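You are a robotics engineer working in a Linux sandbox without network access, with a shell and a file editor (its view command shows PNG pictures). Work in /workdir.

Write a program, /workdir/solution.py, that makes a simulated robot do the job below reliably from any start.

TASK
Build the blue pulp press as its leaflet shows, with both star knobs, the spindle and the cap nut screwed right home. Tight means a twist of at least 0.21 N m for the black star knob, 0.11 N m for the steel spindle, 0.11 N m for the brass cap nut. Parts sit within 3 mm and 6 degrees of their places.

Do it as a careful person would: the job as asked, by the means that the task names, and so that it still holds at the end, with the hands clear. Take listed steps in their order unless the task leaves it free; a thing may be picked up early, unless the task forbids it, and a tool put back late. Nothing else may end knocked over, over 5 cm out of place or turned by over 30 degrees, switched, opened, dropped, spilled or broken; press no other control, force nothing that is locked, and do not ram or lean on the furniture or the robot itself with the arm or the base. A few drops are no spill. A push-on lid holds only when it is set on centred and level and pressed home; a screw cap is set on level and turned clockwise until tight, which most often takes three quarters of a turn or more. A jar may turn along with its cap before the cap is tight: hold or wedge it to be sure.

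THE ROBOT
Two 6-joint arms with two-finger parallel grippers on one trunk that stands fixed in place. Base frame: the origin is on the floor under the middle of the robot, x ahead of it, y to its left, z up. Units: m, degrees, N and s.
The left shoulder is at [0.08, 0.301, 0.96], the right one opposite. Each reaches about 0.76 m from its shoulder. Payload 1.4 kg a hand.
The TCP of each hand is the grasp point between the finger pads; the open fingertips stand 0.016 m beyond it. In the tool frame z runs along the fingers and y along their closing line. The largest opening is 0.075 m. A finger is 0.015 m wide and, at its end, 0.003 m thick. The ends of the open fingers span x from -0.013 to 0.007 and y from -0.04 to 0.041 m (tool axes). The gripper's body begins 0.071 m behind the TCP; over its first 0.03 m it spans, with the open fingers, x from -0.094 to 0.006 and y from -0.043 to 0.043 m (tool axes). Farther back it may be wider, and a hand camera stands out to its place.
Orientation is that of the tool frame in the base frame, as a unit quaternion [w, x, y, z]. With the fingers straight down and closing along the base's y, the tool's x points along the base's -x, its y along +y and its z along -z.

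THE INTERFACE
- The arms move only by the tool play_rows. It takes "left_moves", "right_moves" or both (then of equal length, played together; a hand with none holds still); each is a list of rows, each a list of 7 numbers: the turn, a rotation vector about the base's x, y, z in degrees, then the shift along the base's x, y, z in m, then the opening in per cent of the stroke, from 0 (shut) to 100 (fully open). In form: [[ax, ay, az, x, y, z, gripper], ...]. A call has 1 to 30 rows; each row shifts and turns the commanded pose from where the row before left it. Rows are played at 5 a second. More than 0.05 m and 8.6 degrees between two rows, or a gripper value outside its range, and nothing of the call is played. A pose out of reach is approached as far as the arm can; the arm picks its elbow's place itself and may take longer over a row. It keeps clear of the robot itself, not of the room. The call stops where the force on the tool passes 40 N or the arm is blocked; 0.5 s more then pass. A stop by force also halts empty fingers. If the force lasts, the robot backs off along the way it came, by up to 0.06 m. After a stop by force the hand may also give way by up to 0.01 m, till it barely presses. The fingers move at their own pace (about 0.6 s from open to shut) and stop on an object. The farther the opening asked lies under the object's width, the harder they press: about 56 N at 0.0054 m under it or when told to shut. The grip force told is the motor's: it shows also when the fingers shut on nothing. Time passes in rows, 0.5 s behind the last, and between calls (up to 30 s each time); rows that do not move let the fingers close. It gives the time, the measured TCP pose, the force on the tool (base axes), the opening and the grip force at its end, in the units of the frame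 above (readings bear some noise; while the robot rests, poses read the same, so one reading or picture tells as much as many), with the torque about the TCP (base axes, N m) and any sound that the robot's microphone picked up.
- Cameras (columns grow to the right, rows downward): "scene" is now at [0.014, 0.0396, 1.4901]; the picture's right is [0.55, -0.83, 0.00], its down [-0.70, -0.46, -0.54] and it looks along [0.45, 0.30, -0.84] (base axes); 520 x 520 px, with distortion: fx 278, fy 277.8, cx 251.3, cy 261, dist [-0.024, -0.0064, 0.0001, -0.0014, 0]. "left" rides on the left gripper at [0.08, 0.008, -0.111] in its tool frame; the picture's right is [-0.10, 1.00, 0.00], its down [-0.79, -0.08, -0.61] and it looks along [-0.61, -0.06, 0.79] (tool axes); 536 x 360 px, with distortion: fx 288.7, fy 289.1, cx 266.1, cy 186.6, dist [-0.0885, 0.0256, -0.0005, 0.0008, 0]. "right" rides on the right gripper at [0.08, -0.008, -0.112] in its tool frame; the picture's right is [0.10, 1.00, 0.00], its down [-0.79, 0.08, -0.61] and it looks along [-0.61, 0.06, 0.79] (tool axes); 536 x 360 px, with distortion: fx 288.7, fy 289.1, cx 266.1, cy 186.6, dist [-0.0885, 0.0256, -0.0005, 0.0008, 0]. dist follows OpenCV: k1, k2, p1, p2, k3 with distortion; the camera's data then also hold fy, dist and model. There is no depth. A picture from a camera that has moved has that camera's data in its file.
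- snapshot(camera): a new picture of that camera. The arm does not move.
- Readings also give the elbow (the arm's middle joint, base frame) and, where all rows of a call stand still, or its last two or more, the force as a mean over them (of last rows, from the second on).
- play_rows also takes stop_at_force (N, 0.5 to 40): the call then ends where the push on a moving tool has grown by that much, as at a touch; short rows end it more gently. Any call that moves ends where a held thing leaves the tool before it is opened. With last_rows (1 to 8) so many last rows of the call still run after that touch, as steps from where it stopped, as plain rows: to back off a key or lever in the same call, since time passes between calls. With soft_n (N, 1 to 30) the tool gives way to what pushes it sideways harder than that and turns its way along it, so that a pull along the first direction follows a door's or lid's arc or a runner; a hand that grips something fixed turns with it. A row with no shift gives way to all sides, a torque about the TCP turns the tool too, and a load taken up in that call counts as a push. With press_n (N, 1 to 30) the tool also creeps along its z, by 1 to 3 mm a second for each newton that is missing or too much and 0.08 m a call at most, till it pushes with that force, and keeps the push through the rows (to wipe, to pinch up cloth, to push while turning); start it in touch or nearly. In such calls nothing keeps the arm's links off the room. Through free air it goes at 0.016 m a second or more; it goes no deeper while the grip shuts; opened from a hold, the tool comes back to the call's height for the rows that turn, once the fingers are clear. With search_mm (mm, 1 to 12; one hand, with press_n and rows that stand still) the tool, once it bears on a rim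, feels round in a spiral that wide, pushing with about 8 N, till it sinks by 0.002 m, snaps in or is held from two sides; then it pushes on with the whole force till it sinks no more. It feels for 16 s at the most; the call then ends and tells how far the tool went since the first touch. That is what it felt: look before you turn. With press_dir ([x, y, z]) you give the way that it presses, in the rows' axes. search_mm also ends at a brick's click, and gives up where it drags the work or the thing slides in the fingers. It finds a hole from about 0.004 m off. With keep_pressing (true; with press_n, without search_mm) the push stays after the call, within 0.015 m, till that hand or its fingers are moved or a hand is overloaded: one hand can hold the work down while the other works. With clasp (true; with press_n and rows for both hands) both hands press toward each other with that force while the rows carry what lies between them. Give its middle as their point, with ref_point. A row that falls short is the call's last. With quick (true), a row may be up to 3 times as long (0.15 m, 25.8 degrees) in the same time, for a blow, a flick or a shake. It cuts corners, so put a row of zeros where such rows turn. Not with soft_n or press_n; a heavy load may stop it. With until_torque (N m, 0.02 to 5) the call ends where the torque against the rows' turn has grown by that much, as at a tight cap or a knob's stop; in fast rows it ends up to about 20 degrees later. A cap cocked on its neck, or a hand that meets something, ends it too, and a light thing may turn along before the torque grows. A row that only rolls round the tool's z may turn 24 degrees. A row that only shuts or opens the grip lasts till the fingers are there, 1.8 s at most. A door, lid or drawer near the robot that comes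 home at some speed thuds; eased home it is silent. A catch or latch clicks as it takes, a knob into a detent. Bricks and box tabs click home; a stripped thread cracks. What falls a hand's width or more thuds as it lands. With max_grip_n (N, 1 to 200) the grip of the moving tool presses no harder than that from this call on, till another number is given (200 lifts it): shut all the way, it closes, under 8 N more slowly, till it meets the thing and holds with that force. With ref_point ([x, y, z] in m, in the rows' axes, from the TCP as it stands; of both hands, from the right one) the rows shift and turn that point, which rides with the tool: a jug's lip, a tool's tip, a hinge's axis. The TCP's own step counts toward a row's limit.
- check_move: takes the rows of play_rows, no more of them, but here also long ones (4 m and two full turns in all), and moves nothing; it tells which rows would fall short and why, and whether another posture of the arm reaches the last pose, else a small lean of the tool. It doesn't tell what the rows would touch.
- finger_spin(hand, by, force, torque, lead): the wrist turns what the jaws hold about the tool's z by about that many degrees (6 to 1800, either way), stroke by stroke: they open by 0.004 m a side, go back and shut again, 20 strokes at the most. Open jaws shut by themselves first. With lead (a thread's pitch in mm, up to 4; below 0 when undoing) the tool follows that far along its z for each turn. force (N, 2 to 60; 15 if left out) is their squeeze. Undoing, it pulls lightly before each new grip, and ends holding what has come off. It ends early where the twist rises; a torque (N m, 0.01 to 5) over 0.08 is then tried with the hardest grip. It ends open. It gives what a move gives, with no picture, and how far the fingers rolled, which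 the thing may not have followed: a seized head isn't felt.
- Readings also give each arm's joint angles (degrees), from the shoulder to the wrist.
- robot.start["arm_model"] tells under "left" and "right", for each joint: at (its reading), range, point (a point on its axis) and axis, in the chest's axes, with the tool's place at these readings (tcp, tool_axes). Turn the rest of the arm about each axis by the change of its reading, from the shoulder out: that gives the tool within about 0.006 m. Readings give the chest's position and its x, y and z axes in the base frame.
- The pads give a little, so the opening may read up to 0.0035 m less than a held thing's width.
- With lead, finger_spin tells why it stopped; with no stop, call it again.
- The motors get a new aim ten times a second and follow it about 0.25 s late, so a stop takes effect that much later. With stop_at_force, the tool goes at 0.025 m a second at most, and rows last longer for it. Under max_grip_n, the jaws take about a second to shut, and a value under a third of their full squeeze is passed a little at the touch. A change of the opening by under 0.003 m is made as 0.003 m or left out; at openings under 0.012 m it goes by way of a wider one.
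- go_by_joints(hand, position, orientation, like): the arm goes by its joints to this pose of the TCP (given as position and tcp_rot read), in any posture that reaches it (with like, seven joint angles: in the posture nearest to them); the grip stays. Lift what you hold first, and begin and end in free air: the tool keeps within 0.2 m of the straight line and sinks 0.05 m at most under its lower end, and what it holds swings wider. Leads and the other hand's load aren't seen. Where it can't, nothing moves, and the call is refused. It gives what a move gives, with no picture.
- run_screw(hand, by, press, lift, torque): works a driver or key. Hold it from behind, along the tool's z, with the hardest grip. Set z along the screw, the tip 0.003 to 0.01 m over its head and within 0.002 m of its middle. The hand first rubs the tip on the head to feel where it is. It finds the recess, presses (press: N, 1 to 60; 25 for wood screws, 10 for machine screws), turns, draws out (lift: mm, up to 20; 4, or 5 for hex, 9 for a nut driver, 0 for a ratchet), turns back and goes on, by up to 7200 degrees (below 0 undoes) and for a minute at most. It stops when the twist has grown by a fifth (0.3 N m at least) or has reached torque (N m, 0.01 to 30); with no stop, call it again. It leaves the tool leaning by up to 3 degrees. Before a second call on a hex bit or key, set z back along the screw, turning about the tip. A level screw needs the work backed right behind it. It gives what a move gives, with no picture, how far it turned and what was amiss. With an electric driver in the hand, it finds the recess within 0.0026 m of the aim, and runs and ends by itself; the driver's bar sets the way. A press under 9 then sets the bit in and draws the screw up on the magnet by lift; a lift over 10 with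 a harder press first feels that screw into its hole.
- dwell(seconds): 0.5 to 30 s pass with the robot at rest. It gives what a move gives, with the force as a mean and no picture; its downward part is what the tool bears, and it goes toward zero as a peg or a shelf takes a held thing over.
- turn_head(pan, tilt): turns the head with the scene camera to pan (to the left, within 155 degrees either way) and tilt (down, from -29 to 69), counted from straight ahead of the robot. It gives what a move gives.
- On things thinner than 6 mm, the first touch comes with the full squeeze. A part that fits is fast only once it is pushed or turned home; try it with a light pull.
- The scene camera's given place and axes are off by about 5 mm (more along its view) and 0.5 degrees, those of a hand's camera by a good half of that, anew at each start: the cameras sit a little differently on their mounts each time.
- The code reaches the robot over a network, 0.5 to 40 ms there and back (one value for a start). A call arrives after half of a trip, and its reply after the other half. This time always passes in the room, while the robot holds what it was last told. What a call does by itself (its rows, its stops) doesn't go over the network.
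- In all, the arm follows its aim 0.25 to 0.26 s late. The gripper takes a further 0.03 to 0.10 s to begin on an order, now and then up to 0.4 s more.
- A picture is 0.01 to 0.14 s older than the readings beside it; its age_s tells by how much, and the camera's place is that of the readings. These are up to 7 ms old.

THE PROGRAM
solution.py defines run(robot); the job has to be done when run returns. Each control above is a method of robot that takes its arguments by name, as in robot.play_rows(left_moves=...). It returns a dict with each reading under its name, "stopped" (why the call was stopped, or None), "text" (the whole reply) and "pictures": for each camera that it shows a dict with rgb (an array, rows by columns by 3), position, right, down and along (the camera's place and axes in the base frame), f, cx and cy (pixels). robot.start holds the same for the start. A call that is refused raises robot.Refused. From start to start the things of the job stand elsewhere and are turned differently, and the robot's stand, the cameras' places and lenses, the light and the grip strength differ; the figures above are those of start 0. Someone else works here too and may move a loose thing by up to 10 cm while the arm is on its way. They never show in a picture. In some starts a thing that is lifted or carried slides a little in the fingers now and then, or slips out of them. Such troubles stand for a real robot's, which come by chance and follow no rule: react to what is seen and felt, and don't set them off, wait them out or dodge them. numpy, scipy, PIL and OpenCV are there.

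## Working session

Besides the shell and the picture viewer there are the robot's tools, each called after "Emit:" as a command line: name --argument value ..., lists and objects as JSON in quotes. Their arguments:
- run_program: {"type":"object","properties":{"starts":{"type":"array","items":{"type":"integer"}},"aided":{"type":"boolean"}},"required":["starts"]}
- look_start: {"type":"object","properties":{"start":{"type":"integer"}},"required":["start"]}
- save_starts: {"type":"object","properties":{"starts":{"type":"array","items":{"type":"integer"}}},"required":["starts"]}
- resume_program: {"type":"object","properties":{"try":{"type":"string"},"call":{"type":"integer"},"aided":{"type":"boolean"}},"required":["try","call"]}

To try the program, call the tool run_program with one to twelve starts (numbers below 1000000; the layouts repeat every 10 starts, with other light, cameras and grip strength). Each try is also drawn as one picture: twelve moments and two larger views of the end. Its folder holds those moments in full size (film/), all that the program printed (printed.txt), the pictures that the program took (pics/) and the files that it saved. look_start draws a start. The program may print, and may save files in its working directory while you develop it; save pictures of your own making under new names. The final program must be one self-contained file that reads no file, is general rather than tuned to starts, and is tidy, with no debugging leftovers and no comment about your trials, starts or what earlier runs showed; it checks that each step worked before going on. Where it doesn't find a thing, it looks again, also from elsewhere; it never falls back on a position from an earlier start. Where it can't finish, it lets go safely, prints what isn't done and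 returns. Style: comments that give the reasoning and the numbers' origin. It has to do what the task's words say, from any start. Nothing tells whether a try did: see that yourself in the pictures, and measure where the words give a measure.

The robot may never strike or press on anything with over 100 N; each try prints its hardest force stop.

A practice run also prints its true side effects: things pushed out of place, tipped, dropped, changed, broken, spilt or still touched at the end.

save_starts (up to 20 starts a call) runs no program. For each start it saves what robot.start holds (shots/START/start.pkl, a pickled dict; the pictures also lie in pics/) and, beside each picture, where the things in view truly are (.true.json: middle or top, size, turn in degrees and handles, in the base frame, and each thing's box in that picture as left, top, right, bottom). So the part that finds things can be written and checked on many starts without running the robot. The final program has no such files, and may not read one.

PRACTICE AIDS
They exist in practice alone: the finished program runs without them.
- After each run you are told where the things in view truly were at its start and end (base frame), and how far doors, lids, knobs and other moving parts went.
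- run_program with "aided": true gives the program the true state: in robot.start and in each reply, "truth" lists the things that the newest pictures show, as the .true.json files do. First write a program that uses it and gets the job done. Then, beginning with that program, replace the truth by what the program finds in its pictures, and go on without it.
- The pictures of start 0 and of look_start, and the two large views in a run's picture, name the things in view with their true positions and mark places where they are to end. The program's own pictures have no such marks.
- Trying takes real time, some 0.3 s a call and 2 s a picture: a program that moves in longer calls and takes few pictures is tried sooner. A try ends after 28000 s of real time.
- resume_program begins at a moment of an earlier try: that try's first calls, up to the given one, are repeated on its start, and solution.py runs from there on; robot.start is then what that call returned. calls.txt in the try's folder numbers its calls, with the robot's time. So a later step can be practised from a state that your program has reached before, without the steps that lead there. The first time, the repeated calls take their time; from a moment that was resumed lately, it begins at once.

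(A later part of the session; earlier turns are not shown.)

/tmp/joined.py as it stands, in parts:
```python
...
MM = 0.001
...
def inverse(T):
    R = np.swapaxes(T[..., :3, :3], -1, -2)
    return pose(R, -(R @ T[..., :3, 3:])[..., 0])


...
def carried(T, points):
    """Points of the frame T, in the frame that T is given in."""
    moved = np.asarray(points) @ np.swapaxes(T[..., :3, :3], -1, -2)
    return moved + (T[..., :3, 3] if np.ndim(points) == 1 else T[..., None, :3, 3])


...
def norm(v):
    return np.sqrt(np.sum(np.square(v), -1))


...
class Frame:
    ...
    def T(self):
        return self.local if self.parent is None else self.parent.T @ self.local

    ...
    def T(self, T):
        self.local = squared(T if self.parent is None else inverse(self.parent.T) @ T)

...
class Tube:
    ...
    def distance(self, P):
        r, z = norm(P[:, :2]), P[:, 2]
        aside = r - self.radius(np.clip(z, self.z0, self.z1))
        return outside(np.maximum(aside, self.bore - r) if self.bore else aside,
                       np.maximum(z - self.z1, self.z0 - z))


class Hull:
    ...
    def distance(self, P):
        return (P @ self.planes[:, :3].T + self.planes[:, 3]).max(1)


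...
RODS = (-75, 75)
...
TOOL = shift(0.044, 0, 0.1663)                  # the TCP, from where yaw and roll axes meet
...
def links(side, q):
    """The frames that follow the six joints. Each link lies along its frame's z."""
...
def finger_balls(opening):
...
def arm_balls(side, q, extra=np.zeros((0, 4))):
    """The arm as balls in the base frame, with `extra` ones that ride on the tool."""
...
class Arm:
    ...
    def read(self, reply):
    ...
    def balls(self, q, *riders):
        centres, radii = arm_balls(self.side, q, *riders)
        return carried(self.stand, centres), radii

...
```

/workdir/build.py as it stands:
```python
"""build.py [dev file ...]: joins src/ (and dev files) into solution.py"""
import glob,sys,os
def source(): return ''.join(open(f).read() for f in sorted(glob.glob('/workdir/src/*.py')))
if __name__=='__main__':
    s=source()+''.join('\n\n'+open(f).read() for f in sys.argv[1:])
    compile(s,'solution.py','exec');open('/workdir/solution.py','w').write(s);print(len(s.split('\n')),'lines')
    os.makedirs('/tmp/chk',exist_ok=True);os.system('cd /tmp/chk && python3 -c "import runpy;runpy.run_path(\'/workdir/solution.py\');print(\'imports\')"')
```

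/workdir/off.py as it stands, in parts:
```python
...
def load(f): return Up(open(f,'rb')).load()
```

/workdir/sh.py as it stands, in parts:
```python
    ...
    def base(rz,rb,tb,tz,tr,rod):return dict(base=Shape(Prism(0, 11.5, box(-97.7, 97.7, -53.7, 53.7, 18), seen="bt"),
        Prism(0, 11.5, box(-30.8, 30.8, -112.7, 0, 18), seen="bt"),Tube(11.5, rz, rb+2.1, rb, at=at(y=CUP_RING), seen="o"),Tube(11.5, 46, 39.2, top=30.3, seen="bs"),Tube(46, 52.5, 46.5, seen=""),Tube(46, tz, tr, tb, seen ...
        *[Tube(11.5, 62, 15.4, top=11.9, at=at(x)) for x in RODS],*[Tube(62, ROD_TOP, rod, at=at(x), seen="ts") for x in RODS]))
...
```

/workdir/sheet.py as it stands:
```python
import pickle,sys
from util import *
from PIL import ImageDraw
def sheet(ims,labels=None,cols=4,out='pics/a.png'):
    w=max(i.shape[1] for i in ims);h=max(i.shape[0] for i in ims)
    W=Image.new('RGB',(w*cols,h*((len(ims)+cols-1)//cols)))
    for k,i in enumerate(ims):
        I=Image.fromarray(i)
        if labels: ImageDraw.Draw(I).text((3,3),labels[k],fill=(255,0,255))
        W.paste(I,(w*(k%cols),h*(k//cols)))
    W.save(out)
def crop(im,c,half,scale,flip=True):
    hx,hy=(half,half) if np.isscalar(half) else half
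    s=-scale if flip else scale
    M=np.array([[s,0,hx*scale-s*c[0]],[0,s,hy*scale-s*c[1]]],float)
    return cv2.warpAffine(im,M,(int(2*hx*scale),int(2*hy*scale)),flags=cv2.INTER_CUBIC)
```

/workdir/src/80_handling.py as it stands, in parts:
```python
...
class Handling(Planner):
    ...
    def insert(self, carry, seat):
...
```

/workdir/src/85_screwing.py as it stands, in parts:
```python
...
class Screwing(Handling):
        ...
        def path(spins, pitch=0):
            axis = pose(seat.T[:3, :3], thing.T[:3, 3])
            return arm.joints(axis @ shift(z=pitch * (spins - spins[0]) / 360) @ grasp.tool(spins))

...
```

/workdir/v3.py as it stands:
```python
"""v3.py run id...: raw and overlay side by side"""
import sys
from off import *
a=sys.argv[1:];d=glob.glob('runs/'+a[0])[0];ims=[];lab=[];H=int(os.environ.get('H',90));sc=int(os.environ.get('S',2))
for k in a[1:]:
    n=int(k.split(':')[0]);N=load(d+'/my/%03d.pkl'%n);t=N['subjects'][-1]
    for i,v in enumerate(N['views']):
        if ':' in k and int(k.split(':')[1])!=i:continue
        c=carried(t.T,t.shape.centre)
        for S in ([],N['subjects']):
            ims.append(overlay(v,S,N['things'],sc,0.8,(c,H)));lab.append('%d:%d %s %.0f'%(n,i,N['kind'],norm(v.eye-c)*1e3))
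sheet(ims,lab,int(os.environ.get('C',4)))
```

```bash
cd /workdir && cat src/30_kinematics.py; cat > /tmp/q.py <<'E'
import sys;sys.path.insert(0,'/workdir')
from off import *
C=load('runs/023_start42/calls.pkl')['calls']
for i in range(69,89):
    n,k,r=C[i];print(i+1,n,len(k.get('right_moves',[])),r.get('t'),r.get('right_position'),r.get('right_joint angles'),r.get('right_ft_force'),r.get('right_elbow'),(r.get('stopped') or '')[:40])
print(C[77][2]['text'])
E
python3 /tmp/q.py
```

```text
# ----------------------------------------------------------------------- the arms' build
# From robot.start["arm_model"]. Of the seven joints that are read, the third never moves;
# the other six are: swing, shoulder, elbow, and the wrist's pitch, yaw and roll.
# `side` is 1 for the left arm and -1 for the right, its mirror image.

SIDES = {"left": 1, "right": -1}
LOWEST = np.array([-148, -88, 2, -88, 2, -118.0])
HIGHEST = np.array([173, 118, 175, 88, 178, 118.0])
UPPER_ARM, FOREARM, WRIST = 0.264, np.hypot(0.245, 0.06), 0.074
CROOK = np.degrees(np.arctan2(0.06, 0.245))     # the elbow's reading with the arm straight
TOOL = shift(0.044, 0, 0.1663)                  # the TCP, from where yaw and roll axes meet
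STIFFNESS = np.radians([80, 80, 80, 10, 10, 10])    # N m a degree, from force against lag
DOWN = turn("y", 180)                           # fingers down, camera towards -x
WIDEST = 0.075


def shoulder(side):
    return np.array([0.06, 0.3 * side, 0.96])


def links(side, q):
    """The frames that follow the six joints. Each link lies along its frame's z."""
    q = np.moveaxis(q, -1, 0)
    swing = shift(*shoulder(side)) @ turn("z", -side * q[0])
    upper = swing @ shift(0.02) @ turn("y", q[1])
    fore = upper @ shift(z=UPPER_ARM) @ turn("y", q[2] - CROOK)
    pitch = fore @ shift(z=FOREARM) @ turn("y", q[3] + CROOK)
    yaw = pitch @ shift(z=WRIST) @ turn("x", -side * (q[4] - 90))
    return swing, upper, fore, pitch, yaw, yaw @ turn("z", -side * q[5])


def tool_pose(side, q):
    return links(side, q)[5] @ TOOL


def jacobian(side, q, point=None):
    """The tool's twist (at `point`, else at the TCP) for one degree of each joint."""
    frames = links(side, q)
    point = (frames[5] @ TOOL)[:3, 3] if point is None else point
    columns = []
    for T, axis, sign in zip(frames, (2, 1, 1, 1, 0, 2), (-side, 1, 1, 1, -side, -side)):
        w = sign * T[:3, axis]
        columns.append(np.r_[w, np.radians(np.cross(w, point - T[:3, 3]))])
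    return np.array(columns).T


def joints_for(side, T):
    """Joint angles for a tool pose, elbow up. Out of reach, the arm comes out straight."""
    x, z = T[..., :3, 0], T[..., :3, 2]
    wrist = (T @ inverse(TOOL))[..., :3, 3] - shoulder(side)
    swing = turn("z", bearing(wrist))
    out, across = swing[..., :3, 0], swing[..., :3, 1]
    pitch = np.arctan2((z * out).sum(-1), z[..., 2]) % (2 * np.pi)
    a = norm(wrist[..., :2]) - 0.02 - WRIST * np.sin(pitch)
    b = wrist[..., 2] - WRIST * np.cos(pitch)
    bend = np.arccos(np.clip((a * a + b * b - UPPER_ARM ** 2 - FOREARM ** 2)
                             / (2 * UPPER_ARM * FOREARM), -1, 1))
    lift = np.arctan2(a, b) - np.arctan2(FOREARM * np.sin(bend),
                                         UPPER_ARM + FOREARM * np.cos(bend))
    yaw = np.arccos(np.clip(-side * (z * across).sum(-1), -1, 1))
    x0 = (swing @ turn("y", np.degrees(pitch)))[..., :3, 0]
    roll = -side * np.arctan2((np.cross(x0, x) * z).sum(-1), (x0 * x).sum(-1))
    lift, bend, pitch, yaw, roll = np.degrees([lift, bend, pitch, yaw, roll])
    return np.stack([-side * bearing(wrist), lift, bend + CROOK,
                     pitch - lift - bend - CROOK, yaw, roll], -1)


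def attainable(q):
    """The nearest angles that the robot is sure to accept as an aim."""
    return np.clip(q, np.maximum(LOWEST + 0.5, [-180, -180, CROOK + 6, -180, -180, -180]),
                   HIGHEST - 0.5)


def leeway(q):
    """Degrees to the nearest joint limit. An elbow within 10 degrees of straight counts as
    one, for there the robot's own solution strays, and so does a wrist near gimbal lock."""
    low = np.maximum(LOWEST, [-180, -180, CROOK + 10, -180, 15, -180])
    high = np.minimum(HIGHEST, [180, 180, 180, 180, 165, 180])
    return np.minimum(q - low, high - q).min(-1)


# The hand in its tool frame, in mm, measured in pictures. A finger is a wedge; its sections
# are (z, back edge's x, thickness), and its front face lies at x = 7.
FINGER = [(16, -6, 3), (-12, -30, 7.5), (-54, -67, 25), (-70, -80, 25)]
# The left hand's finger outlines as its camera sees them, y counted from each pad's face.
FINGER_OUTLINES = {
    -1: [(-38, -1.1, -22.4), (-5.6, 0.6, 13.9), (5.7, 0, 16.3), (7.1, -2.2, 15.7),
         (7.1, -7.1, -11.6), (6.9, -24.8, -53.4), (7, -24.7, -61)],
    1: [(-29.8, 1, -13.6), (-5.9, 0.2, 14.9), (5.5, 0.6, 17.1), (6.8, 2.9, 16.5),
        (7.2, 7.6, -11.7), (6.5, 24, -49.2), (4.7, 25.3, -66)]}


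def hand_shape(opening):
    """Fingers and rail, for what they hide."""
    solids = [Prism(-90, -66, box(-94, 8, -50, 50), seen="")]
    for sign in (-1, 1):
        for pair in zip(FINGER, FINGER[1:]):
            solids.append(Hull([(x, sign * y, z) for z, back, thick in pair
                                for x in (back - 1, 8) for y in (0, thick + 1)],
                               shift(y=sign * opening / 2)))
    return Shape(*solids)


def finger_outlines(side, opening):
    return Shape(*[Outline(np.array(line) * [1, side, 1], shift(y=sign * side * opening / 2))
                   for sign, line in FINGER_OUTLINES.items()])


def finger_balls(opening):
    balls = []
    for z in (14, 7, -1, -11, -23, -37, -51, -63):
        back, thick = (np.interp(-z, [-f[0] for f in FINGER], [f[i] for f in FINGER])
                       for i in (1, 2))
        r = max(thick / 2, 2)
        for x in np.linspace(back + r, 7 - r, 3 if z > 5 else 4):
            balls += [(x, sign * (opening / MM / 2 + r), z, r) for sign in (-1, 1)]
    return np.array(balls) * MM


def body_balls(side):
    """Balls (x, y, z, radius) that cover the arm short of its fingers, link by link."""
    hand = [(x, y, -80, 13) for x in (-4, -24, -44, -64, -84) for y in (-34, -12, 12, 34)]
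    hand += [(-44, 0, -105, 30), (-44, 0, -135, 30), (-82, 0, -97, 16),
             (87, 8 * side, -120, 19), (62, 6 * side, -123, 8), (45, 4 * side, -124, 8),
             (28, 3 * side, -125, 8), (10, 0, -125, 10)]
    upper = [(0, 0, z, 48) for z in (150, 205, 264)]
    fore = [(-58 * (1 - z / 252), 0, z, 40) for z in range(0, 250, 50)] + [(0, 0, 252, 43)]
    pitch = [(0, 0, 74, 35), (-55, 0, 74, 37), (-45, 0, 30, 30)]
    return [np.array(b) * MM for b in (upper, fore, pitch, hand)]


def arm_balls(side, q, extra=np.zeros((0, 4))):
    """The arm as balls in the base frame, with `extra` ones that ride on the tool."""
    frames = links(side, q)
    upper, fore, pitch, hand = body_balls(side)
    groups = [(frames[1], upper), (frames[2], fore), (frames[3], pitch),
              (frames[5] @ TOOL, np.r_[hand, extra])]
    return (np.concatenate([carried(T, b[:, :3]) for T, b in groups], -2),
            np.concatenate([b[:, 3] for _, b in groups]))


# The robot's own trunk: the beam, the housings of both shoulders and the post of its head.
TRUNK = Thing("trunk", Shape(
    Prism(700, 905, box(-70, 155, -430, 430), seen=""),
    *[Tube(900, 1010, 55, at=at(60, y), seen="") for y in (-300, 300)],
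    Tube(900, 1450, 45, at=at(-30), seen="")), np.eye(4))
70 snapshot 0 None None None None None 
71 play_rows 0 207.3 [0.77, -0.1478, 0.7819] [8.7, 82.6, 0.0, 42.6, -2.4, 89.6, 105.8] [0.7, -0.4, 1.5] [0.339, -0.2581, 0.994] 
72 play_rows 1 208.2 [0.77, -0.1477, 0.7818] [8.7, 82.6, 0.0, 42.7, -2.5, 89.7, 105.8] [0.4, -0.2, 2.8] [0.3391, -0.257, 0.9941] 
73 play_rows 0 215.7 [0.769, -0.1476, 0.7798] [8.7, 82.7, 0.0, 42.8, -2.5, 89.7, 105.8] [-0.3, 0.4, 2.0] [0.3391, -0.257, 0.9941] 
74 play_rows 5 217.3 [0.7709, -0.1487, 0.7901] [8.6, 81.7, 0.0, 42.2, -0.6, 89.7, 105.8] [1.6, 0.4, -2.7] [0.3382, -0.258, 0.9979] 
75 play_rows 18 221.5 [0.7409, -0.132, 0.7927] [12.4, 74.2, 0.0, 49.1, 0.9, 97.0, 59.8] [11.0, -0.9, -2.8] [0.3281, -0.241, 1.0319] 
76 play_rows 19 225.8 [0.7069, -0.0987, 0.8069] [18.8, 67.9, 0.0, 54.7, 2.3, 102.5, 23.8] [8.6, 2.2, -2.9] [0.3098, -0.2149, 1.059] 
77 play_rows 18 229.9 [0.6977, -0.0659, 0.8128] [25.2, 70.0, 0.0, 51.3, 2.0, 108.6, -9.4] [-8.2, -4.2, 2.5] [0.302, -0.1859, 1.051] 
78 play_rows 19 233.4 [0.687, -0.0617, 0.8109] [28.6, 71.6, 0.0, 50.0, 4.1, 114.3, -33.9] [-3.8, -0.3, 0.1] [0.2979, -0.1712, 1.043] stopped in row 15 (right hand): the arm 
79 go_by_joints 0 234.2 [0.6873, -0.0618, 0.8109] [28.6, 71.7, 0.0, 49.7, 4.2, 114.3, -33.8] [-5.8, -3.0, 0.8] [0.2979, -0.1712, 1.043] 
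80 play_rows 0 237.3 [0.6872, -0.062, 0.8108] [28.6, 71.7, 0.0, 49.6, 4.4, 114.3, -33.8] [-5.7, -4.3, 0.8] [0.2979, -0.1712, 1.043] 
81 play_rows 10 239.9 [0.6891, -0.0615, 0.8499] [28.5, 68.6, 0.0, 46.9, 10.1, 114.3, -33.8] [-1.0, -0.5, -3.1] [0.294, -0.1731, 1.0558] 
82 play_rows 0 247.4 [0.6896, -0.0607, 0.8528] [28.5, 68.4, 0.0, 46.7, 10.1, 114.3, -33.7] [0.1, -0.7, -2.1] [0.293, -0.173, 1.0569] 
83 play_rows 11 249.5 [0.6893, -0.06, 0.8295] [29.1, 71.0, 0.0, 48.0, 6.1, 115.9, -36.8] [-0.5, 1.6, 0.0] [0.2963, -0.1689, 1.0459] stopped in row 8 (right hand): the arm w
84 go_by_joints 0 250.3 [0.6898, -0.0602, 0.8297] [29.1, 71.1, 0.0, 47.6, 6.3, 116.0, -36.7] [-4.3, -2.9, 0.4] [0.296, -0.169, 1.0451] 
85 play_rows 0 253.4 [0.69, -0.0602, 0.83] [29.1, 71.1, 0.0, 47.5, 6.3, 116.0, -36.7] [-6.2, -3.0, 1.0] [0.296, -0.169, 1.0451] 
86 play_rows 10 256.0 [0.6911, -0.0598, 0.8683] [29.1, 68.4, 0.0, 44.1, 12.5, 116.0, -36.7] [-1.0, -0.8, -3.5] [0.2918, -0.1712, 1.0568] 
87 play_rows 0 263.6 [0.6915, -0.0591, 0.8716] [29.1, 68.2, 0.0, 43.9, 12.5, 116.0, -36.7] [-0.9, -1.3, -2.5] [0.2921, -0.1709, 1.0579] 
88 play_rows 13 266.8 [0.6931, -0.0525, 0.8376] [29.6, 71.1, 0.0, 47.5, 4.4, 115.7, -39.1] [0.0, 3.9, 6.3] [0.2949, -0.1671, 1.046] 
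89 snapshot 0 None None None None None 
t: 233.4
left_position: [0.2365, 0.2995, 1.1236]
left_tcp_rot: [0.346, 0.022, 0.938, 0.003]
left_ft_force: [0.3, 0.6, -0.1]
left_moment: [0.0, 0.01, 0.01]
left_grip_width: 0.0749
left_gripper_force: 0.1
left_joint angles: [0.4, -36.8, 0.0, 100.2, 76.1, 89.7, -2.2]
left_elbow: [-0.078, 0.301, 1.1709]
right_position: [0.687, -0.0617, 0.8109]
right_tcp_rot: [0.438, -0.368, 0.794, -0.208]
right_ft_force: [-3.8, -0.3, 0.1]
right_moment: [-0.08, -0.04, -0.24]
right_grip_width: 0.0191
right_gripper_force: 0.1
right_joint angles: [28.6, 71.6, 0.0, 50.0, 4.1, 114.3, -33.9]
right_elbow: [0.2979, -0.1712, 1.043]
right joints allow a turn about the tool's z of: [150.0, -80.0]
the right wrist leant on something, up to 23 N
chest position: [-0.0001, -0.0, 0.96]
chest axes: [[1.0, 0.0, 0.0001], [0.0, 1.0, 0.0], [-0.0001, 0.0, 1.0]]
head pan, tilt: [-4.7, 65.0]
stops so far: 1
stopped in row 15 (right hand): the arm was blocked (hand on something outside); the commanded pose is now the measured one
```

```bash
cd /workdir && cat > /tmp/q.py <<'E'
import sys;sys.path.insert(0,'/workdir')
from off import *
C=load('runs/023_start42/calls.pkl')['calls'];s=load('runs/023_start42/log.pkl')['s'];arm=s.arms[1]
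for i in (76,77,82,87):
    r=C[i][2];arm.read(r);q=arm.q;cen,rad=arm.balls(q,finger_balls(.019));print(i+1,q.round(1),[l for l in r['text'].split('\n') if 'lean' in l])
    for t in s.things:
        d=t.shape.distance(carried(inverse(t.T),cen))-rad
        for j in np.argsort(d)[:3]:
            if d[j]<.03: print('  ',t.name,j,round(d[j]*1e3,1),(carried(inverse(s.base.T),cen[j])*1e3).round())
    F=links(arm.side,q)
    for x in RODS:
        top_=carried(inverse(arm.stand)@s.base.T,[x*MM,0,.176]);print('  rod top in fore',(carried(inverse(F[2]),top_)*1e3).round(),'pitch',(carried(inverse(F[3]),top_)*1e3).round(),'yaw',(carried(inverse(F[4]),top_)*1e3).round(),'tool',(carried(inverse(F[5]@TOOL),top_)*1e3).round())
E
python3 /tmp/q.py; grep -h "leant\|lean" runs/023*/calls.txt runs/02*/printed.txt | head; python3 - <<'E'
import sys;sys.path.insert(0,'/workdir')
from off import *
for d in sorted(glob.glob('/workdir/runs/02*/calls.pkl')):
    C=load(d)['calls']
    for i,(n,k,r) in enumerate(C):
        l=[l for l in r.get('text','').split('\n') if 'leant' in l or 'struck' in l or 'brushed' in l or 'touch' in l]
        if l: print(d[14:25],i+1,l)
E
```

```text
77 [ 25.8  70.7  50.6   0.2 109.1  -7.9] []
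   base 35 -6.4 [41. -9. 72.]
   base 36 28.9 [30. -1. 93.]
   base 9 30.0 [-11.   7. 200.]
  rod top in fore [ 34.  61. 351.] pitch [ 10.  61. 104.] yaw [10. 68.  8.] tool [ -44.   68. -158.]
  rod top in fore [ 54. -75. 290.] pitch [ 43. -75.  50.] yaw [ 43. -79.   1.] tool [   9.  -72. -165.]
78 [ 29.2  72.4  49.3   2.1 114.9 -32.3] ['the right wrist leant on something, up to 23 N']
   base 35 -6.3 [61. -9. 95.]
   base 9 -2.3 [-42.  -8. 188.]
   base 33 5.1 [-41.  20. 173.]
  rod top in fore [ 25.  26. 349.] pitch [ -2.  26. 100.] yaw [-2. 34. 12.] tool [ -64.   28. -154.]
  rod top in fore [  47. -106.  281.] pitch [  38. -106.   40.] yaw [  38. -110.   14.] tool [  47.  -73. -152.]
83 [ 29.7  71.9  47.3   4.1 116.5 -35.3] ['the right wrist leant on something, up to 25 N']
   base 35 -6.7 [ 60.  -7. 114.]
   base 9 0.7 [-47.  -8. 202.]
   base 33 2.4 [-47.  20. 187.]
  rod top in fore [ 42.  21. 349.] pitch [ 11.  21. 105.] yaw [11. 32. 18.] tool [ -54.   32. -148.]
  rod top in fore [  62. -111.  279.] pitch [  50. -111.   44.] yaw [  50. -112.   23.] tool [  62.  -63. -144.]
88 [ 30.2  71.9  47.    2.4 116.3 -37.6] ['the right wrist leant on something, up to 14 N']
   base 35 -4.8 [ 57.  -2. 119.]
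   base 33 0.3 [-52.  20. 191.]
   base 9 0.8 [-52.  -8. 205.]
  rod top in fore [ 44.  16. 349.] pitch [ 16.  16. 105.] yaw [16. 28. 21.] tool [ -49.   32. -146.]
  rod top in fore [  64. -115.  278.] pitch [  54. -115.   42.] yaw [  54. -117.   22.] tool [  70.  -60. -144.]
023_start42 75 ['the right forearm leant on something, up to 11 N']
023_start42 76 ['the right forearm leant on something, up to 11 N']
023_start42 78 ['the right wrist leant on something, up to 23 N']
023_start42 83 ['the right wrist leant on something, up to 25 N']
023_start42 88 ['the right wrist leant on something, up to 14 N']
023_start42 90 ['the right wrist leant on something, up to 10 N']
023_start42 520 ['the right forearm leant on something, up to 8 N']
023_start49 76 ['the left forearm leant on something, up to 5 N']
023_start49 77 ['the left forearm leant on something, up to 5 N']
023_start49 95 ['the left forearm leant on something, up to 7 N']
023_start49 96 ['the left forearm leant on something, up to 5 N']
023_start49 97 ['the left forearm leant on something, up to 5 N']
023_start49 98 ['the left forearm leant on something, up to 7 N']
023_start49 99 ['the left forearm leant on something, up to 8 N']
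023_start49 100 ['the left forearm leant on something, up to 8 N']
023_start49 120 ['the left forearm leant on something, up to 7 N']
023_start49 121 ['the left forearm leant on something, up to 6 N']
023_start49 122 ['the left forearm leant on something, up to 9 N']
023_start49 123 ['the left forearm leant on something, up to 8 N']
023_start49 124 ['the left forearm leant on something, up to 11 N']
023_start49 125 ['the left forearm leant on something, up to 10 N']
023_start49 143 ['the left forearm leant on something, up to 5 N']
023_start49 144 ['the left forearm leant on something, up to 5 N']
023_start49 145 ['the left forearm leant on something, up to 4 N']
023_start49 146 ['the left forearm leant on something, up to 4 N']
023_start49 163 ['the left forearm leant on something, up to 6 N']
023_start49 165 ['the left forearm leant on something, up to 5 N']
023_start49 166 ['the left forearm leant on something, up to 5 N']
023_start49 167 ['the left forearm leant on something, up to 5 N']
023_start49 168 ['the left forearm leant on something, up to 6 N']
```

View /workdir/runs/023_start42/film/04_247s.png

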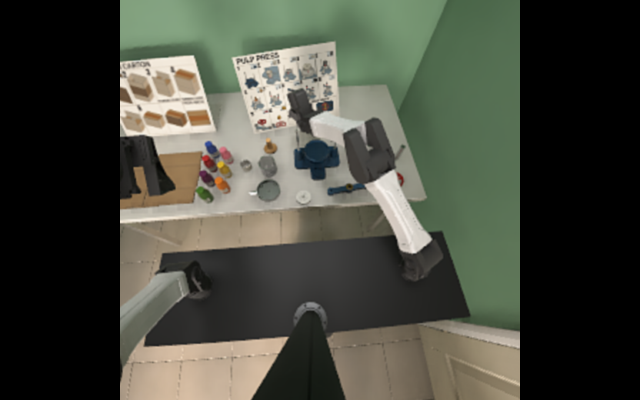

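```bash
cd /workdir && cat > /tmp/q.py <<'E'
import sys;sys.path.insert(0,'/workdir')
from off import *
for st,side,I in ((42,1,(74,75)),(49,0,range(70,80))):
  C=load('runs/023_start%d/calls.pkl'%st)['calls'];s=load('runs/023_start%d/log.pkl'%st)['s'];arm=s.arms[side]
  if st==49:print([(t.name,(carried(inverse(s.base.T),t.T[:3,3])*1e3).round().tolist(),t.T[:2,3].round(3).tolist()) for t in s.things])
  for i in I:
    r=C[i][2]
    if 't' not in r or 'left_position' not in r:continue
    arm.read(r);q=arm.q;cen,rad=arm.balls(q,finger_balls(0));print(i+1,q.round(1),arm.hand.T[:3,3].round(3),[l for l in r['text'].split('\n') if 'lean' in l])
    for t in s.things:
        d=t.shape.distance(carried(inverse(t.T),cen))-rad
        for j in np.argsort(d)[:2]:
            if d[j]<.025: print('  ',t.name,j,round(d[j]*1e3,1),(carried(inverse(s.base.T),cen[j])*1e3).round())
E
python3 /tmp/q.py; sed -n 22,36p runs/023_start49/dev.txt | cut -c1-200
```

```text
75 [13.  75.  48.4 -1.  97.4 61.1] [ 0.74 -0.13  0.8 ] ['the right forearm leant on something, up to 11 N']
   base 35 1.3 [ 5. 42. 80.]
   base 8 14.2 [123. -11. 211.]
76 [ 19.5  68.8  54.1   0.3 103.1  25.4] [ 0.7  -0.09  0.81] ['the right forearm leant on something, up to 11 N']
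   base 35 -4.7 [21. -5. 67.]
   base 9 4.4 [ 50.  25. 200.]
[('base', [0.0, 0.0, 0.0], [0.488, 0.313]), ('leaflet', [-66.0, 175.0, 0.0], [0.565, 0.484]), ('yoke', [101.0, -155.0, 0.0], [0.451, 0.132]), ('holder', [176.0, -39.0, 0.0], [0.586, 0.162]), ('ram', [-283.0, 82.0, 0.0], [0.346, 0.571]), ('wheel', [274.0, 156.0, 0.0], [0.793, 0.231]), ('knob', [134.0, 115.0, 0.0], [0.664, 0.3]), ('knob', [323.0, -29.0, 0.0], [0.697, 0.066]), ('nut', [240.0, -47.0, 0.0], [0.626, 0.111]), ('dish', [-180.0, -106.0, 0.0], [0.286, 0.365]), ('basket', [-161.0, 14.0, 0.0], [0.384, 0.437]), ('disc', [-74.0, -171.0, 0.0], [0.315, 0.244]), ('cup', [-73.0, 106.0, 0.0], [0.512, 0.44]), ('pillar', [-9.0, -206.0, 0.0], [0.337, 0.174]), ('pillar', [161.0, -212.0, 0.0], [0.453, 0.05]), ('spindle', [84.0, -65.0, 14.0], [0.503, 0.208])]
71 [ 10.6  76.1  49.1   4.4 125.7 105.2] [0.76 0.23 0.79] []
   base 8 16.5 [130. -22. 198.]
   wheel 45 24.4 [257. 145.  49.]
72 [ 11.   81.3  47.7  -0.3 125.8 104.7] [0.76 0.23 0.76] []
   base 7 11.9 [ 95. -49. 192.]
   base 8 14.2 [130. -26. 159.]
   holder 15 14.4 [224.  51.  35.]
   holder 19 17.2 [205.  58.  38.]
   wheel 44 2.7 [262. 143.  17.]
   wheel 45 4.8 [261. 142.  13.]
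   knob 31 12.8 [149.  77.  47.]
   knob 93 21.2 [179.  93.  53.]
   knob 35 23.3 [309.   0.  63.]
73 [ 11.   81.3  47.8  -0.5 125.8 104.5] [0.76 0.23 0.76] []
   base 7 11.9 [ 95. -49. 192.]
   base 8 14.1 [130. -26. 159.]
   holder 15 14.3 [224.  51.  35.]
   holder 19 17.2 [205.  58.  38.]
   wheel 44 2.7 [262. 143.  17.]
   wheel 45 4.7 [261. 142.  13.]
   knob 31 12.8 [149.  77.  47.]
   knob 93 21.3 [180.  93.  53.]
   knob 35 23.0 [308.   0.  63.]
74 [ 11.   81.3  47.7  -0.6 125.8 103.8] [0.76 0.23 0.76] []
   base 7 11.8 [ 95. -49. 192.]
   base 8 14.1 [130. -26. 159.]
   holder 15 14.1 [224.  51.  34.]
   holder 19 17.2 [205.  58.  38.]
   wheel 44 2.7 [262. 143.  16.]
   wheel 45 4.8 [261. 141.  13.]
   knob 31 13.5 [149.  77.  47.]
   knob 93 21.3 [180.  94.  54.]
   knob 35 21.9 [308.  -0.  62.]
75 [ 11.   81.4  47.5  -0.2 125.8 103.8] [0.76 0.23 0.76] []
   base 7 11.8 [ 96. -49. 192.]
   base 8 14.3 [131. -26. 159.]
   holder 15 14.1 [224.  51.  34.]
   holder 19 17.2 [205.  58.  38.]
   wheel 44 2.7 [262. 143.  16.]
   wheel 45 4.8 [261. 141.  13.]
   knob 31 13.5 [149.  77.  48.]
   knob 93 21.3 [180.  94.  54.]
   knob 35 21.7 [308.  -0.  62.]
76 [ 11.   81.4  47.6  -0.3 125.8 103.8] [0.76 0.23 0.76] ['the left forearm leant on something, up to 5 N']
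   base 7 11.7 [ 96. -49. 191.]
   base 8 14.2 [130. -26. 159.]
   holder 15 13.6 [223.  51.  34.]
   holder 19 16.3 [205.  58.  37.]
   wheel 44 3.3 [262. 143.  15.]
   wheel 45 5.4 [260. 141.  12.]
   knob 31 12.7 [149.  77.  47.]
   knob 93 21.0 [179.  94.  53.]
   knob 35 20.7 [308.  -1.  61.]
77 [ 11.   81.4  47.7  -0.4 125.8 103.8] [0.76 0.23 0.76] ['the left forearm leant on something, up to 5 N']
   base 7 11.8 [ 96. -49. 191.]
   base 8 14.2 [130. -26. 159.]
   holder 15 13.8 [223.  51.  34.]
   holder 19 16.6 [205.  58.  37.]
   wheel 44 3.1 [262. 143.  16.]
   wheel 45 5.2 [261. 141.  12.]
   knob 31 12.9 [149.  77.  47.]
   knob 93 21.2 [180.  93.  53.]
   knob 35 21.1 [308.  -1.  61.]
78 [  8.8  78.6  40.8  26.8 123.6 104.5] [0.73 0.25 0.76] []
   base 8 18.3 [129.  -3. 211.]
   holder 15 12.0 [187.  50.  56.]
   holder 19 20.5 [170.  57.  62.]
   wheel 44 19.4 [217. 136.  12.]
   wheel 45 21.6 [215. 133.   9.]
   knob 79 20.0 [179. 105.  50.]
   knob 69 21.1 [177. 118.  44.]
79 [  8.9  80.   38.1  27.9 123.6 104.8] [0.73 0.25 0.76] []
   base 8 19.9 [132.  -2. 210.]
   holder 15 14.1 [191.  51.  55.]
   holder 19 21.1 [173.  58.  61.]
   wheel 44 15.7 [220. 137.  12.]
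   wheel 45 17.8 [218. 135.   9.]
   knob 79 23.0 [182. 106.  50.]
   knob 77 23.7 [170. 111.  54.]
80 [  8.9  73.9  37.   34.7 123.6 104.8] [0.73 0.25 0.82] []
[('base', [0.488, 0.313, 0.735]), ('leaflet', [0.565, 0.484, 0.735]), ('yoke', [0.451, 0.132, 0.735]), ('holder', [0.586, 0.162, 0.735]), ('ram', [0.346, 0.571, 0.735]), ('wheel', [0.793, 0.231, 0.735
[64] eye #6 0.70
   trim [[2.1,2.7,8.0 1.7,0.0,7.3 1.8,-0.0,6.8 0.4,0.2,3.8 -0.6,0.3,-1.0]] rot [ 0.4 -0.3 -0.2]
[70] eye #7 0.77
   trim [[-0.5,0.5,-0.6]] rot [ 0.5 -0.5 -0.2]
   trim [[-0.3,4.4,-5.0 -0.4,4.5,-5.0 -0.4,4.6,-4.9 -0.3,4.6,-4.5 0.2,4.5,-3.5]] rot [-0.4 -0.2  0.8]
[82] spot wheel 0.88 0.18 0.0908 0.16
[82] again #8 True
[87] eye #9 0.84
   trim [[0.8,2.9,6.4 2.7,2.4,7.2 2.3,2.2,6.4 0.6,1.7,0.3 0.3,-0.2,0.1]] rot [-1.1 -0.6 -0.2]
[93] eye #10 0.81
   trim [[0.8,-0.1,1.2]] rot [-1.1 -0.7 -0.2]
   trim [[-4.9,4.4,-16.8 -4.6,5.3,-16.7 -0.5,6.2,-9.7 0.8,8.1,-5.5 0.7,8.0,-5.1]] rot [ 0.8  0.7 -0.3]
[105] spot wheel 0.84 0.18 0.20 0.16
[105] again #11 True
```

```bash
cd /workdir && cat > /tmp/q.py <<'E'
import sys;sys.path.insert(0,'/workdir')
from off import *
for st,side in ((42,1),(49,0)):
  C=load('runs/023_start%d/calls.pkl'%st)['calls'];s=load('runs/023_start%d/log.pkl'%st)['s'];arm=s.arms[side];last=None
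  for i,(n,k,r) in enumerate(C):
    if i<66 or 'left_position' not in r or 't' not in r:continue
    arm.read(r);F=links(arm.side,arm.q);l=[l[-38:] for l in r['text'].split('\n') if 'leant' in l]
    for x in RODS:
        P=carried(inverse(arm.stand)@s.base.T,np.c_[np.full(12,x*MM),np.zeros(12),np.linspace(.1,.176,12)])
        cen,rad=arm_balls(arm.side,arm.q);d=cdist(P,cen[:12])-rad[:12];j=d.min(1).argmin()
        o=(carried(inverse(F[2]),P[j])*1e3*[1,arm.side,1]).round()
        if d.min()<.028 and (last is None or norm(o-last)>2 or l):last=o;print(st,i+1,round(d.min()*1e3),'rodz',round(100+j*76/11),'fore',o,'pitch',(carried(inverse(F[3]),P[j])*1e3*[1,arm.side,1]).round(),l)
E
python3 /tmp/q.py | head -90
```

```text
42 75 17 rodz 176 fore [ 25. -44. 283.] pitch [ 18. -44.  36.] ['forearm leant on something, up to 11 N']
42 76 8 rodz 176 fore [ 51.  16. 302.] pitch [37. 16. 60.] ['forearm leant on something, up to 11 N']
42 78 1 rodz 176 fore [ 25. -26. 349.] pitch [ -2. -26. 100.] ['t wrist leant on something, up to 23 N']
42 81 25 rodz 176 fore [ 73. -26. 351.] pitch [ 31. -26. 119.] []
42 83 4 rodz 176 fore [ 43. -21. 349.] pitch [ 12. -21. 105.] ['t wrist leant on something, up to 25 N']
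42 88 4 rodz 176 fore [ 46. -16. 349.] pitch [ 17. -16. 105.] ['t wrist leant on something, up to 14 N']
42 252 25 rodz 176 fore [ 28. -55. 280.] pitch [ 11. -55.  38.] []
42 253 25 rodz 176 fore [ 30. -55. 277.] pitch [ 14. -55.  36.] []
42 514 27 rodz 155 fore [ -3. -70. 260.] pitch [ -5. -70.   7.] []
42 515 27 rodz 155 fore [ -4. -69. 262.] pitch [ -6. -69.   8.] []
42 516 23 rodz 148 fore [ -1. -65. 265.] pitch [ -4. -65.  12.] []
42 517 22 rodz 148 fore [ -3. -64. 265.] pitch [ -5. -64.  12.] []
42 520 19 rodz 176 fore [ 31. -52. 262.] pitch [ 18. -52.  27.] [' forearm leant on something, up to 8 N']
42 521 21 rodz 176 fore [ 34. -54. 258.] pitch [ 22. -54.  27.] []
42 635 28 rodz 162 fore [  1. -71. 259.] pitch [ -2. -71.   7.] []
42 636 28 rodz 176 fore [ 13. -69. 254.] pitch [  9. -69.  10.] []
49 67 19 rodz 176 fore [ 30.  48. 228.] pitch [ 36.  48. -13.] []
49 68 20 rodz 176 fore [ 32.  49. 229.] pitch [ 38.  49. -12.] []
49 72 16 rodz 176 fore [ -2.  52. 216.] pitch [  6.  52. -35.] []
49 76 16 rodz 176 fore [ -2.  52. 216.] pitch [  6.  52. -36.] [' forearm leant on something, up to 5 N']
49 77 16 rodz 176 fore [ -2.  52. 216.] pitch [  6.  52. -36.] [' forearm leant on something, up to 5 N']
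49 78 22 rodz 176 fore [ 45.  34. 220.] pitch [55. 34.  5.] []
49 79 23 rodz 176 fore [ 44.  35. 217.] pitch [57. 35.  3.] []
49 86 17 rodz 176 fore [ 34.  44. 232.] pitch [ 39.  44. -10.] []
49 90 18 rodz 176 fore [ 38.  44. 235.] pitch [41. 44. -7.] []
49 95 10 rodz 176 fore [ 12.  44. 225.] pitch [ 16.  44. -25.] [' forearm leant on something, up to 7 N']
49 96 11 rodz 176 fore [ 12.  45. 225.] pitch [ 16.  45. -25.] [' forearm leant on something, up to 5 N']
49 97 11 rodz 169 fore [ 14.  46. 228.] pitch [ 17.  46. -22.] [' forearm leant on something, up to 5 N']
49 98 12 rodz 169 fore [ 11.  47. 227.] pitch [ 15.  47. -24.] [' forearm leant on something, up to 7 N']
49 99 12 rodz 169 fore [ 11.  47. 226.] pitch [ 15.  47. -24.] [' forearm leant on something, up to 8 N']
49 100 13 rodz 169 fore [ 11.  49. 226.] pitch [ 15.  49. -24.] [' forearm leant on something, up to 8 N']
49 101 27 rodz 176 fore [ 49.  42. 225.] pitch [55. 42.  8.] []
49 107 22 rodz 176 fore [ 41.  44. 228.] pitch [ 47.  44. -10.] []
49 110 23 rodz 176 fore [ 45.  44. 229.] pitch [50. 44. -7.] []
49 112 20 rodz 176 fore [ 42.  42. 231.] pitch [47. 42. -7.] []
49 114 22 rodz 176 fore [ 45.  42. 231.] pitch [49. 42. -6.] []
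49 120 11 rodz 176 fore [ 20.  42. 223.] pitch [ 26.  42. -23.] [' forearm leant on something, up to 7 N']
49 121 11 rodz 176 fore [ 19.  42. 224.] pitch [ 26.  42. -23.] [' forearm leant on something, up to 6 N']
49 122 11 rodz 176 fore [ 20.  42. 223.] pitch [ 26.  42. -23.] [' forearm leant on something, up to 9 N']
49 123 11 rodz 176 fore [ 20.  42. 223.] pitch [ 26.  42. -23.] [' forearm leant on something, up to 8 N']
49 124 10 rodz 176 fore [ 18.  41. 224.] pitch [ 24.  41. -24.] ['forearm leant on something, up to 11 N']
49 125 11 rodz 176 fore [ 20.  41. 224.] pitch [ 26.  41. -23.] ['forearm leant on something, up to 10 N']
49 141 18 rodz 176 fore [ -9.  58. 207.] pitch [  3.  58. -46.] []
49 143 18 rodz 176 fore [-10.  58. 207.] pitch [  1.  58. -46.] [' forearm leant on something, up to 5 N']
49 144 18 rodz 176 fore [ -9.  58. 207.] pitch [  1.  58. -46.] [' forearm leant on something, up to 5 N']
49 145 18 rodz 176 fore [-10.  58. 207.] pitch [  0.  58. -46.] [' forearm leant on something, up to 4 N']
49 146 18 rodz 176 fore [ -9.  58. 207.] pitch [  1.  58. -46.] [' forearm leant on something, up to 4 N']
49 147 22 rodz 176 fore [ 32.  43. 215.] pitch [49. 43. -9.] []
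49 148 23 rodz 176 fore [ 32.  44. 210.] pitch [ 51.  44. -11.] []
49 157 27 rodz 176 fore [ 35.  53. 222.] pitch [ 42.  53. -19.] []
49 158 27 rodz 176 fore [ 37.  53. 223.] pitch [ 43.  53. -18.] []
49 163 17 rodz 176 fore [  7.  52. 215.] pitch [ 14.  52. -36.] [' forearm leant on something, up to 6 N']
49 165 17 rodz 176 fore [  7.  52. 215.] pitch [ 14.  52. -36.] [' forearm leant on something, up to 5 N']
49 166 17 rodz 176 fore [  7.  51. 215.] pitch [ 14.  51. -36.] [' forearm leant on something, up to 5 N']
49 167 17 rodz 176 fore [  7.  51. 215.] pitch [ 14.  51. -36.] [' forearm leant on something, up to 5 N']
49 168 17 rodz 176 fore [  8.  51. 215.] pitch [ 14.  51. -35.] [' forearm leant on something, up to 6 N']
49 624 13 rodz 176 fore [ 19.  44. 224.] pitch [ 26.  44. -22.] []
49 625 14 rodz 176 fore [ 20.  44. 221.] pitch [ 28.  44. -24.] []
49 641 25 rodz 176 fore [  1.  64. 208.] pitch [ 11.  64. -43.] []
49 667 25 rodz 176 fore [ 34.  49. 220.] pitch [ 45.  49. -13.] []
49 686 27 rodz 176 fore [-13.  66. 210.] pitch [ -6.  66. -43.] []
49 692 22 rodz 176 fore [ 37.  38. 214.] pitch [53. 38. -5.] []
49 693 24 rodz 176 fore [ 38.  39. 211.] pitch [56. 39. -5.] []
49 713 26 rodz 176 fore [ 22.  56. 211.] pitch [ 37.  56. -28.] []
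49 714 27 rodz 176 fore [ 22.  57. 209.] pitch [ 38.  57. -29.] []
49 740 20 rodz 176 fore [ 20.  50. 218.] pitch [ 31.  50. -24.] []
49 741 22 rodz 176 fore [ 19.  51. 215.] pitch [ 32.  51. -26.] []
```

```bash
cd /workdir && sed -n 228,300p runs/023_start49/dev.txt | cut -c1-200; cat > /tmp/q.py <<'E'
import sys;sys.path.insert(0,'/workdir')
from off import *
C=load('runs/023_start49/calls.pkl')['calls'];last=None
for i,(n,k,r) in enumerate(C):
    w=[t['centre'] for t in r.get('truth') or [] if t['name'].endswith('wheel')]
    if w and w!=last:last=w;print(i+1,w,end='; ')
print()
for i in range(572,580):
    n,k,r=C[i];print(i+1,n,{a:(len(b),b[-1][-1]) if 'moves' in a else b for a,b in k.items()},r.get('t'),r.get('left_position'),r.get('left_grip_width'),r.get('left_gripper_force'),r.get('stopped'))
E
python3 /tmp/q.py; H=130 S=2 C=4 python3 v3.py 023_start49 7 10 67 70
```

```text
   truth [([0.481, 0.311, 0.915], -101.0, 0)]
   truth [([0.481, 0.311, 0.915], -101.0, 0)]
== checkpoint spindle 575 t 1161.7 wall 1664 cpu 94 MB 468
   ! play_rows stopped in row 6 (left hand): the held thing left the tool; the commanded pose is now the measured one [] None [([-0.04, -0.06, 0.01], [0.2, 1.1, -3.4])]
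[578] mishap the left arm stopped in row 6 (left hand): the held thing left the tool; the commanded pose is now the measured one
[583] eye #66 0.83
   trim [[-1.8,-0.9,4.9 -1.6,-1.0,4.3 -1.3,-0.9,3.1 -0.8,0.4,2.2]] rot [ 0.4 -0.7 -0.4]
[588] eye #67 0.86
   trim [[-0.7,0.1,2.8]] rot [ 0.3 -1.1 -0.3]
   trim [[-1.6,-0.1,-3.8 -1.0,-0.5,-3.0 -0.7,-0.3,-2.9 -1.2,0.0,-3.4 -0.2,-0.2,-1.8]] rot [ 0.7  0.1 -0.3]
[602] spot wheel 0.89 0.26 0.19 0.21
[602] again #68 True
[606] eye #69 0.78
   trim [[-3.2,0.1,7.3 -0.4,-0.5,9.4 -2.0,-3.6,-0.4 -0.0,-3.9,3.9 -0.3,-0.8,2.3]] rot [-0.2 -0.7 -0.6]
[612] eye #70 0.79
   trim [[-0.4,-1.6,3.3 -0.1,-1.6,3.5 -0.3,-1.7,3.0 -0.1,-1.7,3.0 -0.2,-0.7,2.2]] rot [-0.2 -1.2 -0.7]
   trim [[-1.0,-2.1,-0.2 -1.3,-2.0,-0.7 -1.0,-2.0,-0.0 -1.0,-2.0,-0.1 -0.8,-1.4,0.2]] rot [ 0.8 -0.1  0.1]
[630] spot wheel 0.86 0.20 0.23 0.20
[630] again #71 True
[635] eye #72 0.86
   trim [[-0.1,2.0,4.3 -0.6,1.2,2.0 -0.7,0.4,1.2]] rot [-0.4 -0.4 -0.4]
[639] eye #73 0.86
   trim [[-0.6,0.9,2.6]] rot [-0.4 -0.7 -0.4]
   trim [[-0.2,-0.0,-1.4 0.2,0.1,-0.8]] rot [ 0.7 -0.  -0.3]
[648] spot wheel 0.81 0.15 0.19 0.17
[648] again #74 True
[652] eye #75 0.82
   trim [[-3.3,6.0,3.6 0.6,2.0,8.6 -0.5,1.6,3.3 -1.1,1.7,1.0 0.1,0.9,2.0]] rot [-0.5 -0.6 -1. ]
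[658] eye #76 0.79
   trim [[0.1,1.3,3.1 2.3,0.3,7.0 0.3,-2.0,2.6 0.3,-2.0,1.7 -0.2,-1.8,0.8 0.2,-1.6,1.4]] rot [-0.6 -1.  -1.1]
   trim [[0.7,0.0,0.8]] rot [-0.1 -0.3  0.3]
[671] spot wheel 0.83 0.16 0.16 0.18
[671] again #77 True
[676] eye #78 0.82
   trim [[-4.2,2.2,1.3 -1.1,0.9,5.3 -0.3,0.7,6.4 -1.7,0.5,-0.1 1.1,-0.3,4.4 0.2,-0.1,2.2]] rot [ 0.1 -1.3 -0.1]
[683] eye #79 0.79
   trim [[0.2,0.1,3.1 -0.1,0.2,2.2]] rot [ 0.3 -1.3 -0.1]
   trim [[-1.4,0.0,-3.0 -0.7,0.0,-2.1 -1.0,0.4,-2.7 -0.6,0.3,-2.1 0.4,0.1,-0.3]] rot [-1.5 -0.9  1. ]
[696] spot wheel 0.75 0.20 0.27 0.13
[696] again #80 True
[702] eye #81 0.65
   trim [[-2.5,4.2,6.2 -1.6,1.4,5.2 0.8,0.6,9.0 -0.7,-0.6,1.0]] rot [-0.2 -0.4 -1.7]
[707] eye #82 0.70
   trim [[-0.4,-1.3,1.7 -0.1,-1.3,2.3 -1.1,-0.4,0.1]] rot [-0.3 -0.7 -1.6]
   trim [[-0.6,0.9,-1.2]] rot [ 0.1 -0.2  0.3]
[720] spot wheel 0.90 0.25 0.22 0.16
[720] again #83 True
[725] eye #84 0.88
   trim [[-2.0,5.0,6.7 -0.4,2.5,7.8 0.7,0.4,3.9 0.7,0.4,3.9 0.4,0.4,3.3 0.2,0.1,2.6]] rot [-0.4 -1.2 -1.1]
[732] eye #85 0.89
   trim [[1.0,-0.5,3.1 0.6,-0.4,2.5]] rot [-0.3 -1.2 -1.1]
   trim [[-0.7,1.1,-2.5 1.4,0.4,1.4 1.5,0.2,1.5 1.0,0.2,0.5]] rot [-2.6 -0.9  1.5]
[746] spot wheel 0.87 0.26 0.19 0.13
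[746] again #86 True
[746] mishap no hand gets at the wheel
[748] spot wheel 0.86 0.22 0.22 0.0555
[748] again #87 True
[748] mishap no hand gets at the wheel
[752] spot wheel 0.77 0.25 0.20 0.18
[752] again #88 True
[752] mishap no hand gets at the wheel
[756] spot wheel 0.87 0.23 0.20 0.16
[756] again #89 True
[756] mishap no hand gets at the wheel
[758] spot wheel 0.74 0.22 0.25 0.15
[758] again #90 True
Traceback (most recent call last):
  File "solution.py", line 2592, in run
    s.build()
    ~~~~~~~^^
  File "solution.py", line 2337, in build
    raise Mishap(f"the {thing.name} could not be fitted")
<run_path>.Mishap: the wheel could not be fitted
1 [[0.783, 0.227, 0.752]]; 78 [[0.778, 0.231, 0.752]]; 95 [[0.78, 0.23, 0.752]]; 141 [[0.781, 0.23, 0.752]]; 143 [[0.783, 0.228, 0.752]]; 147 [[0.781, 0.228, 0.752]]; 163 [[0.782, 0.228, 0.752]]; 169 [[0.78, 0.228, 0.752]]; 590 [[0.78, 0.229, 0.752]]; 596 [[0.776, 0.232, 0.752]]; 624 [[0.777, 0.238, 0.752]]; 644 [[0.775, 0.238, 0.752]]; 667 [[0.778, 0.247, 0.752]]; 668 [[0.779, 0.247, 0.752]]; 692 [[0.783, 0.253, 0.752]]; 713 [[0.786, 0.259, 0.752]]; 736 [[0.786, 0.26, 0.752]]; 740 [[0.789, 0.265, 0.752]]; 
573 snapshot {'camera': 'left'} None None None None None
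574 snapshot {'camera': 'left'} None None None None None
575 snapshot {'camera': 'right'} None None None None None
576 play_rows {'left_moves': (1, 0.0), 'max_grip_n': 10} 1167.6 [0.4684, 0.3136, 0.9571] 0.005 11.7 None
577 play_rows {'left_moves': (6, 0.0)} 1169.5 [0.4624, 0.3126, 0.9829] 0.0 39.7 stopped in row 6 (left hand): the held thing left the tool; the commanded pose is now the measured one
578 go_by_joints {'hand': 'left', 'position': [0.4624075128125763, 0.3147022890153049, 0.9861750753050358], 'orientation': [np.float64(0.30406481131970386), np.float64(0.1443373652627025), np.float64(0.9409898990178762), np.float64(-0.03534579822922746)]} 1170.3 [0.4617, 0.3144, 0.9823] 0.0 39.6 None
579 play_rows {'left_moves': (1, 16.0), 'max_grip_n': 200} 1171.3 [0.4617, 0.3147, 0.9823] 0.012 0.1 None
580 play_rows {'left_moves': (11, 16.0)} 1174.0 [0.4599, 0.3148, 1.0198] 0.012 0.1 None
```

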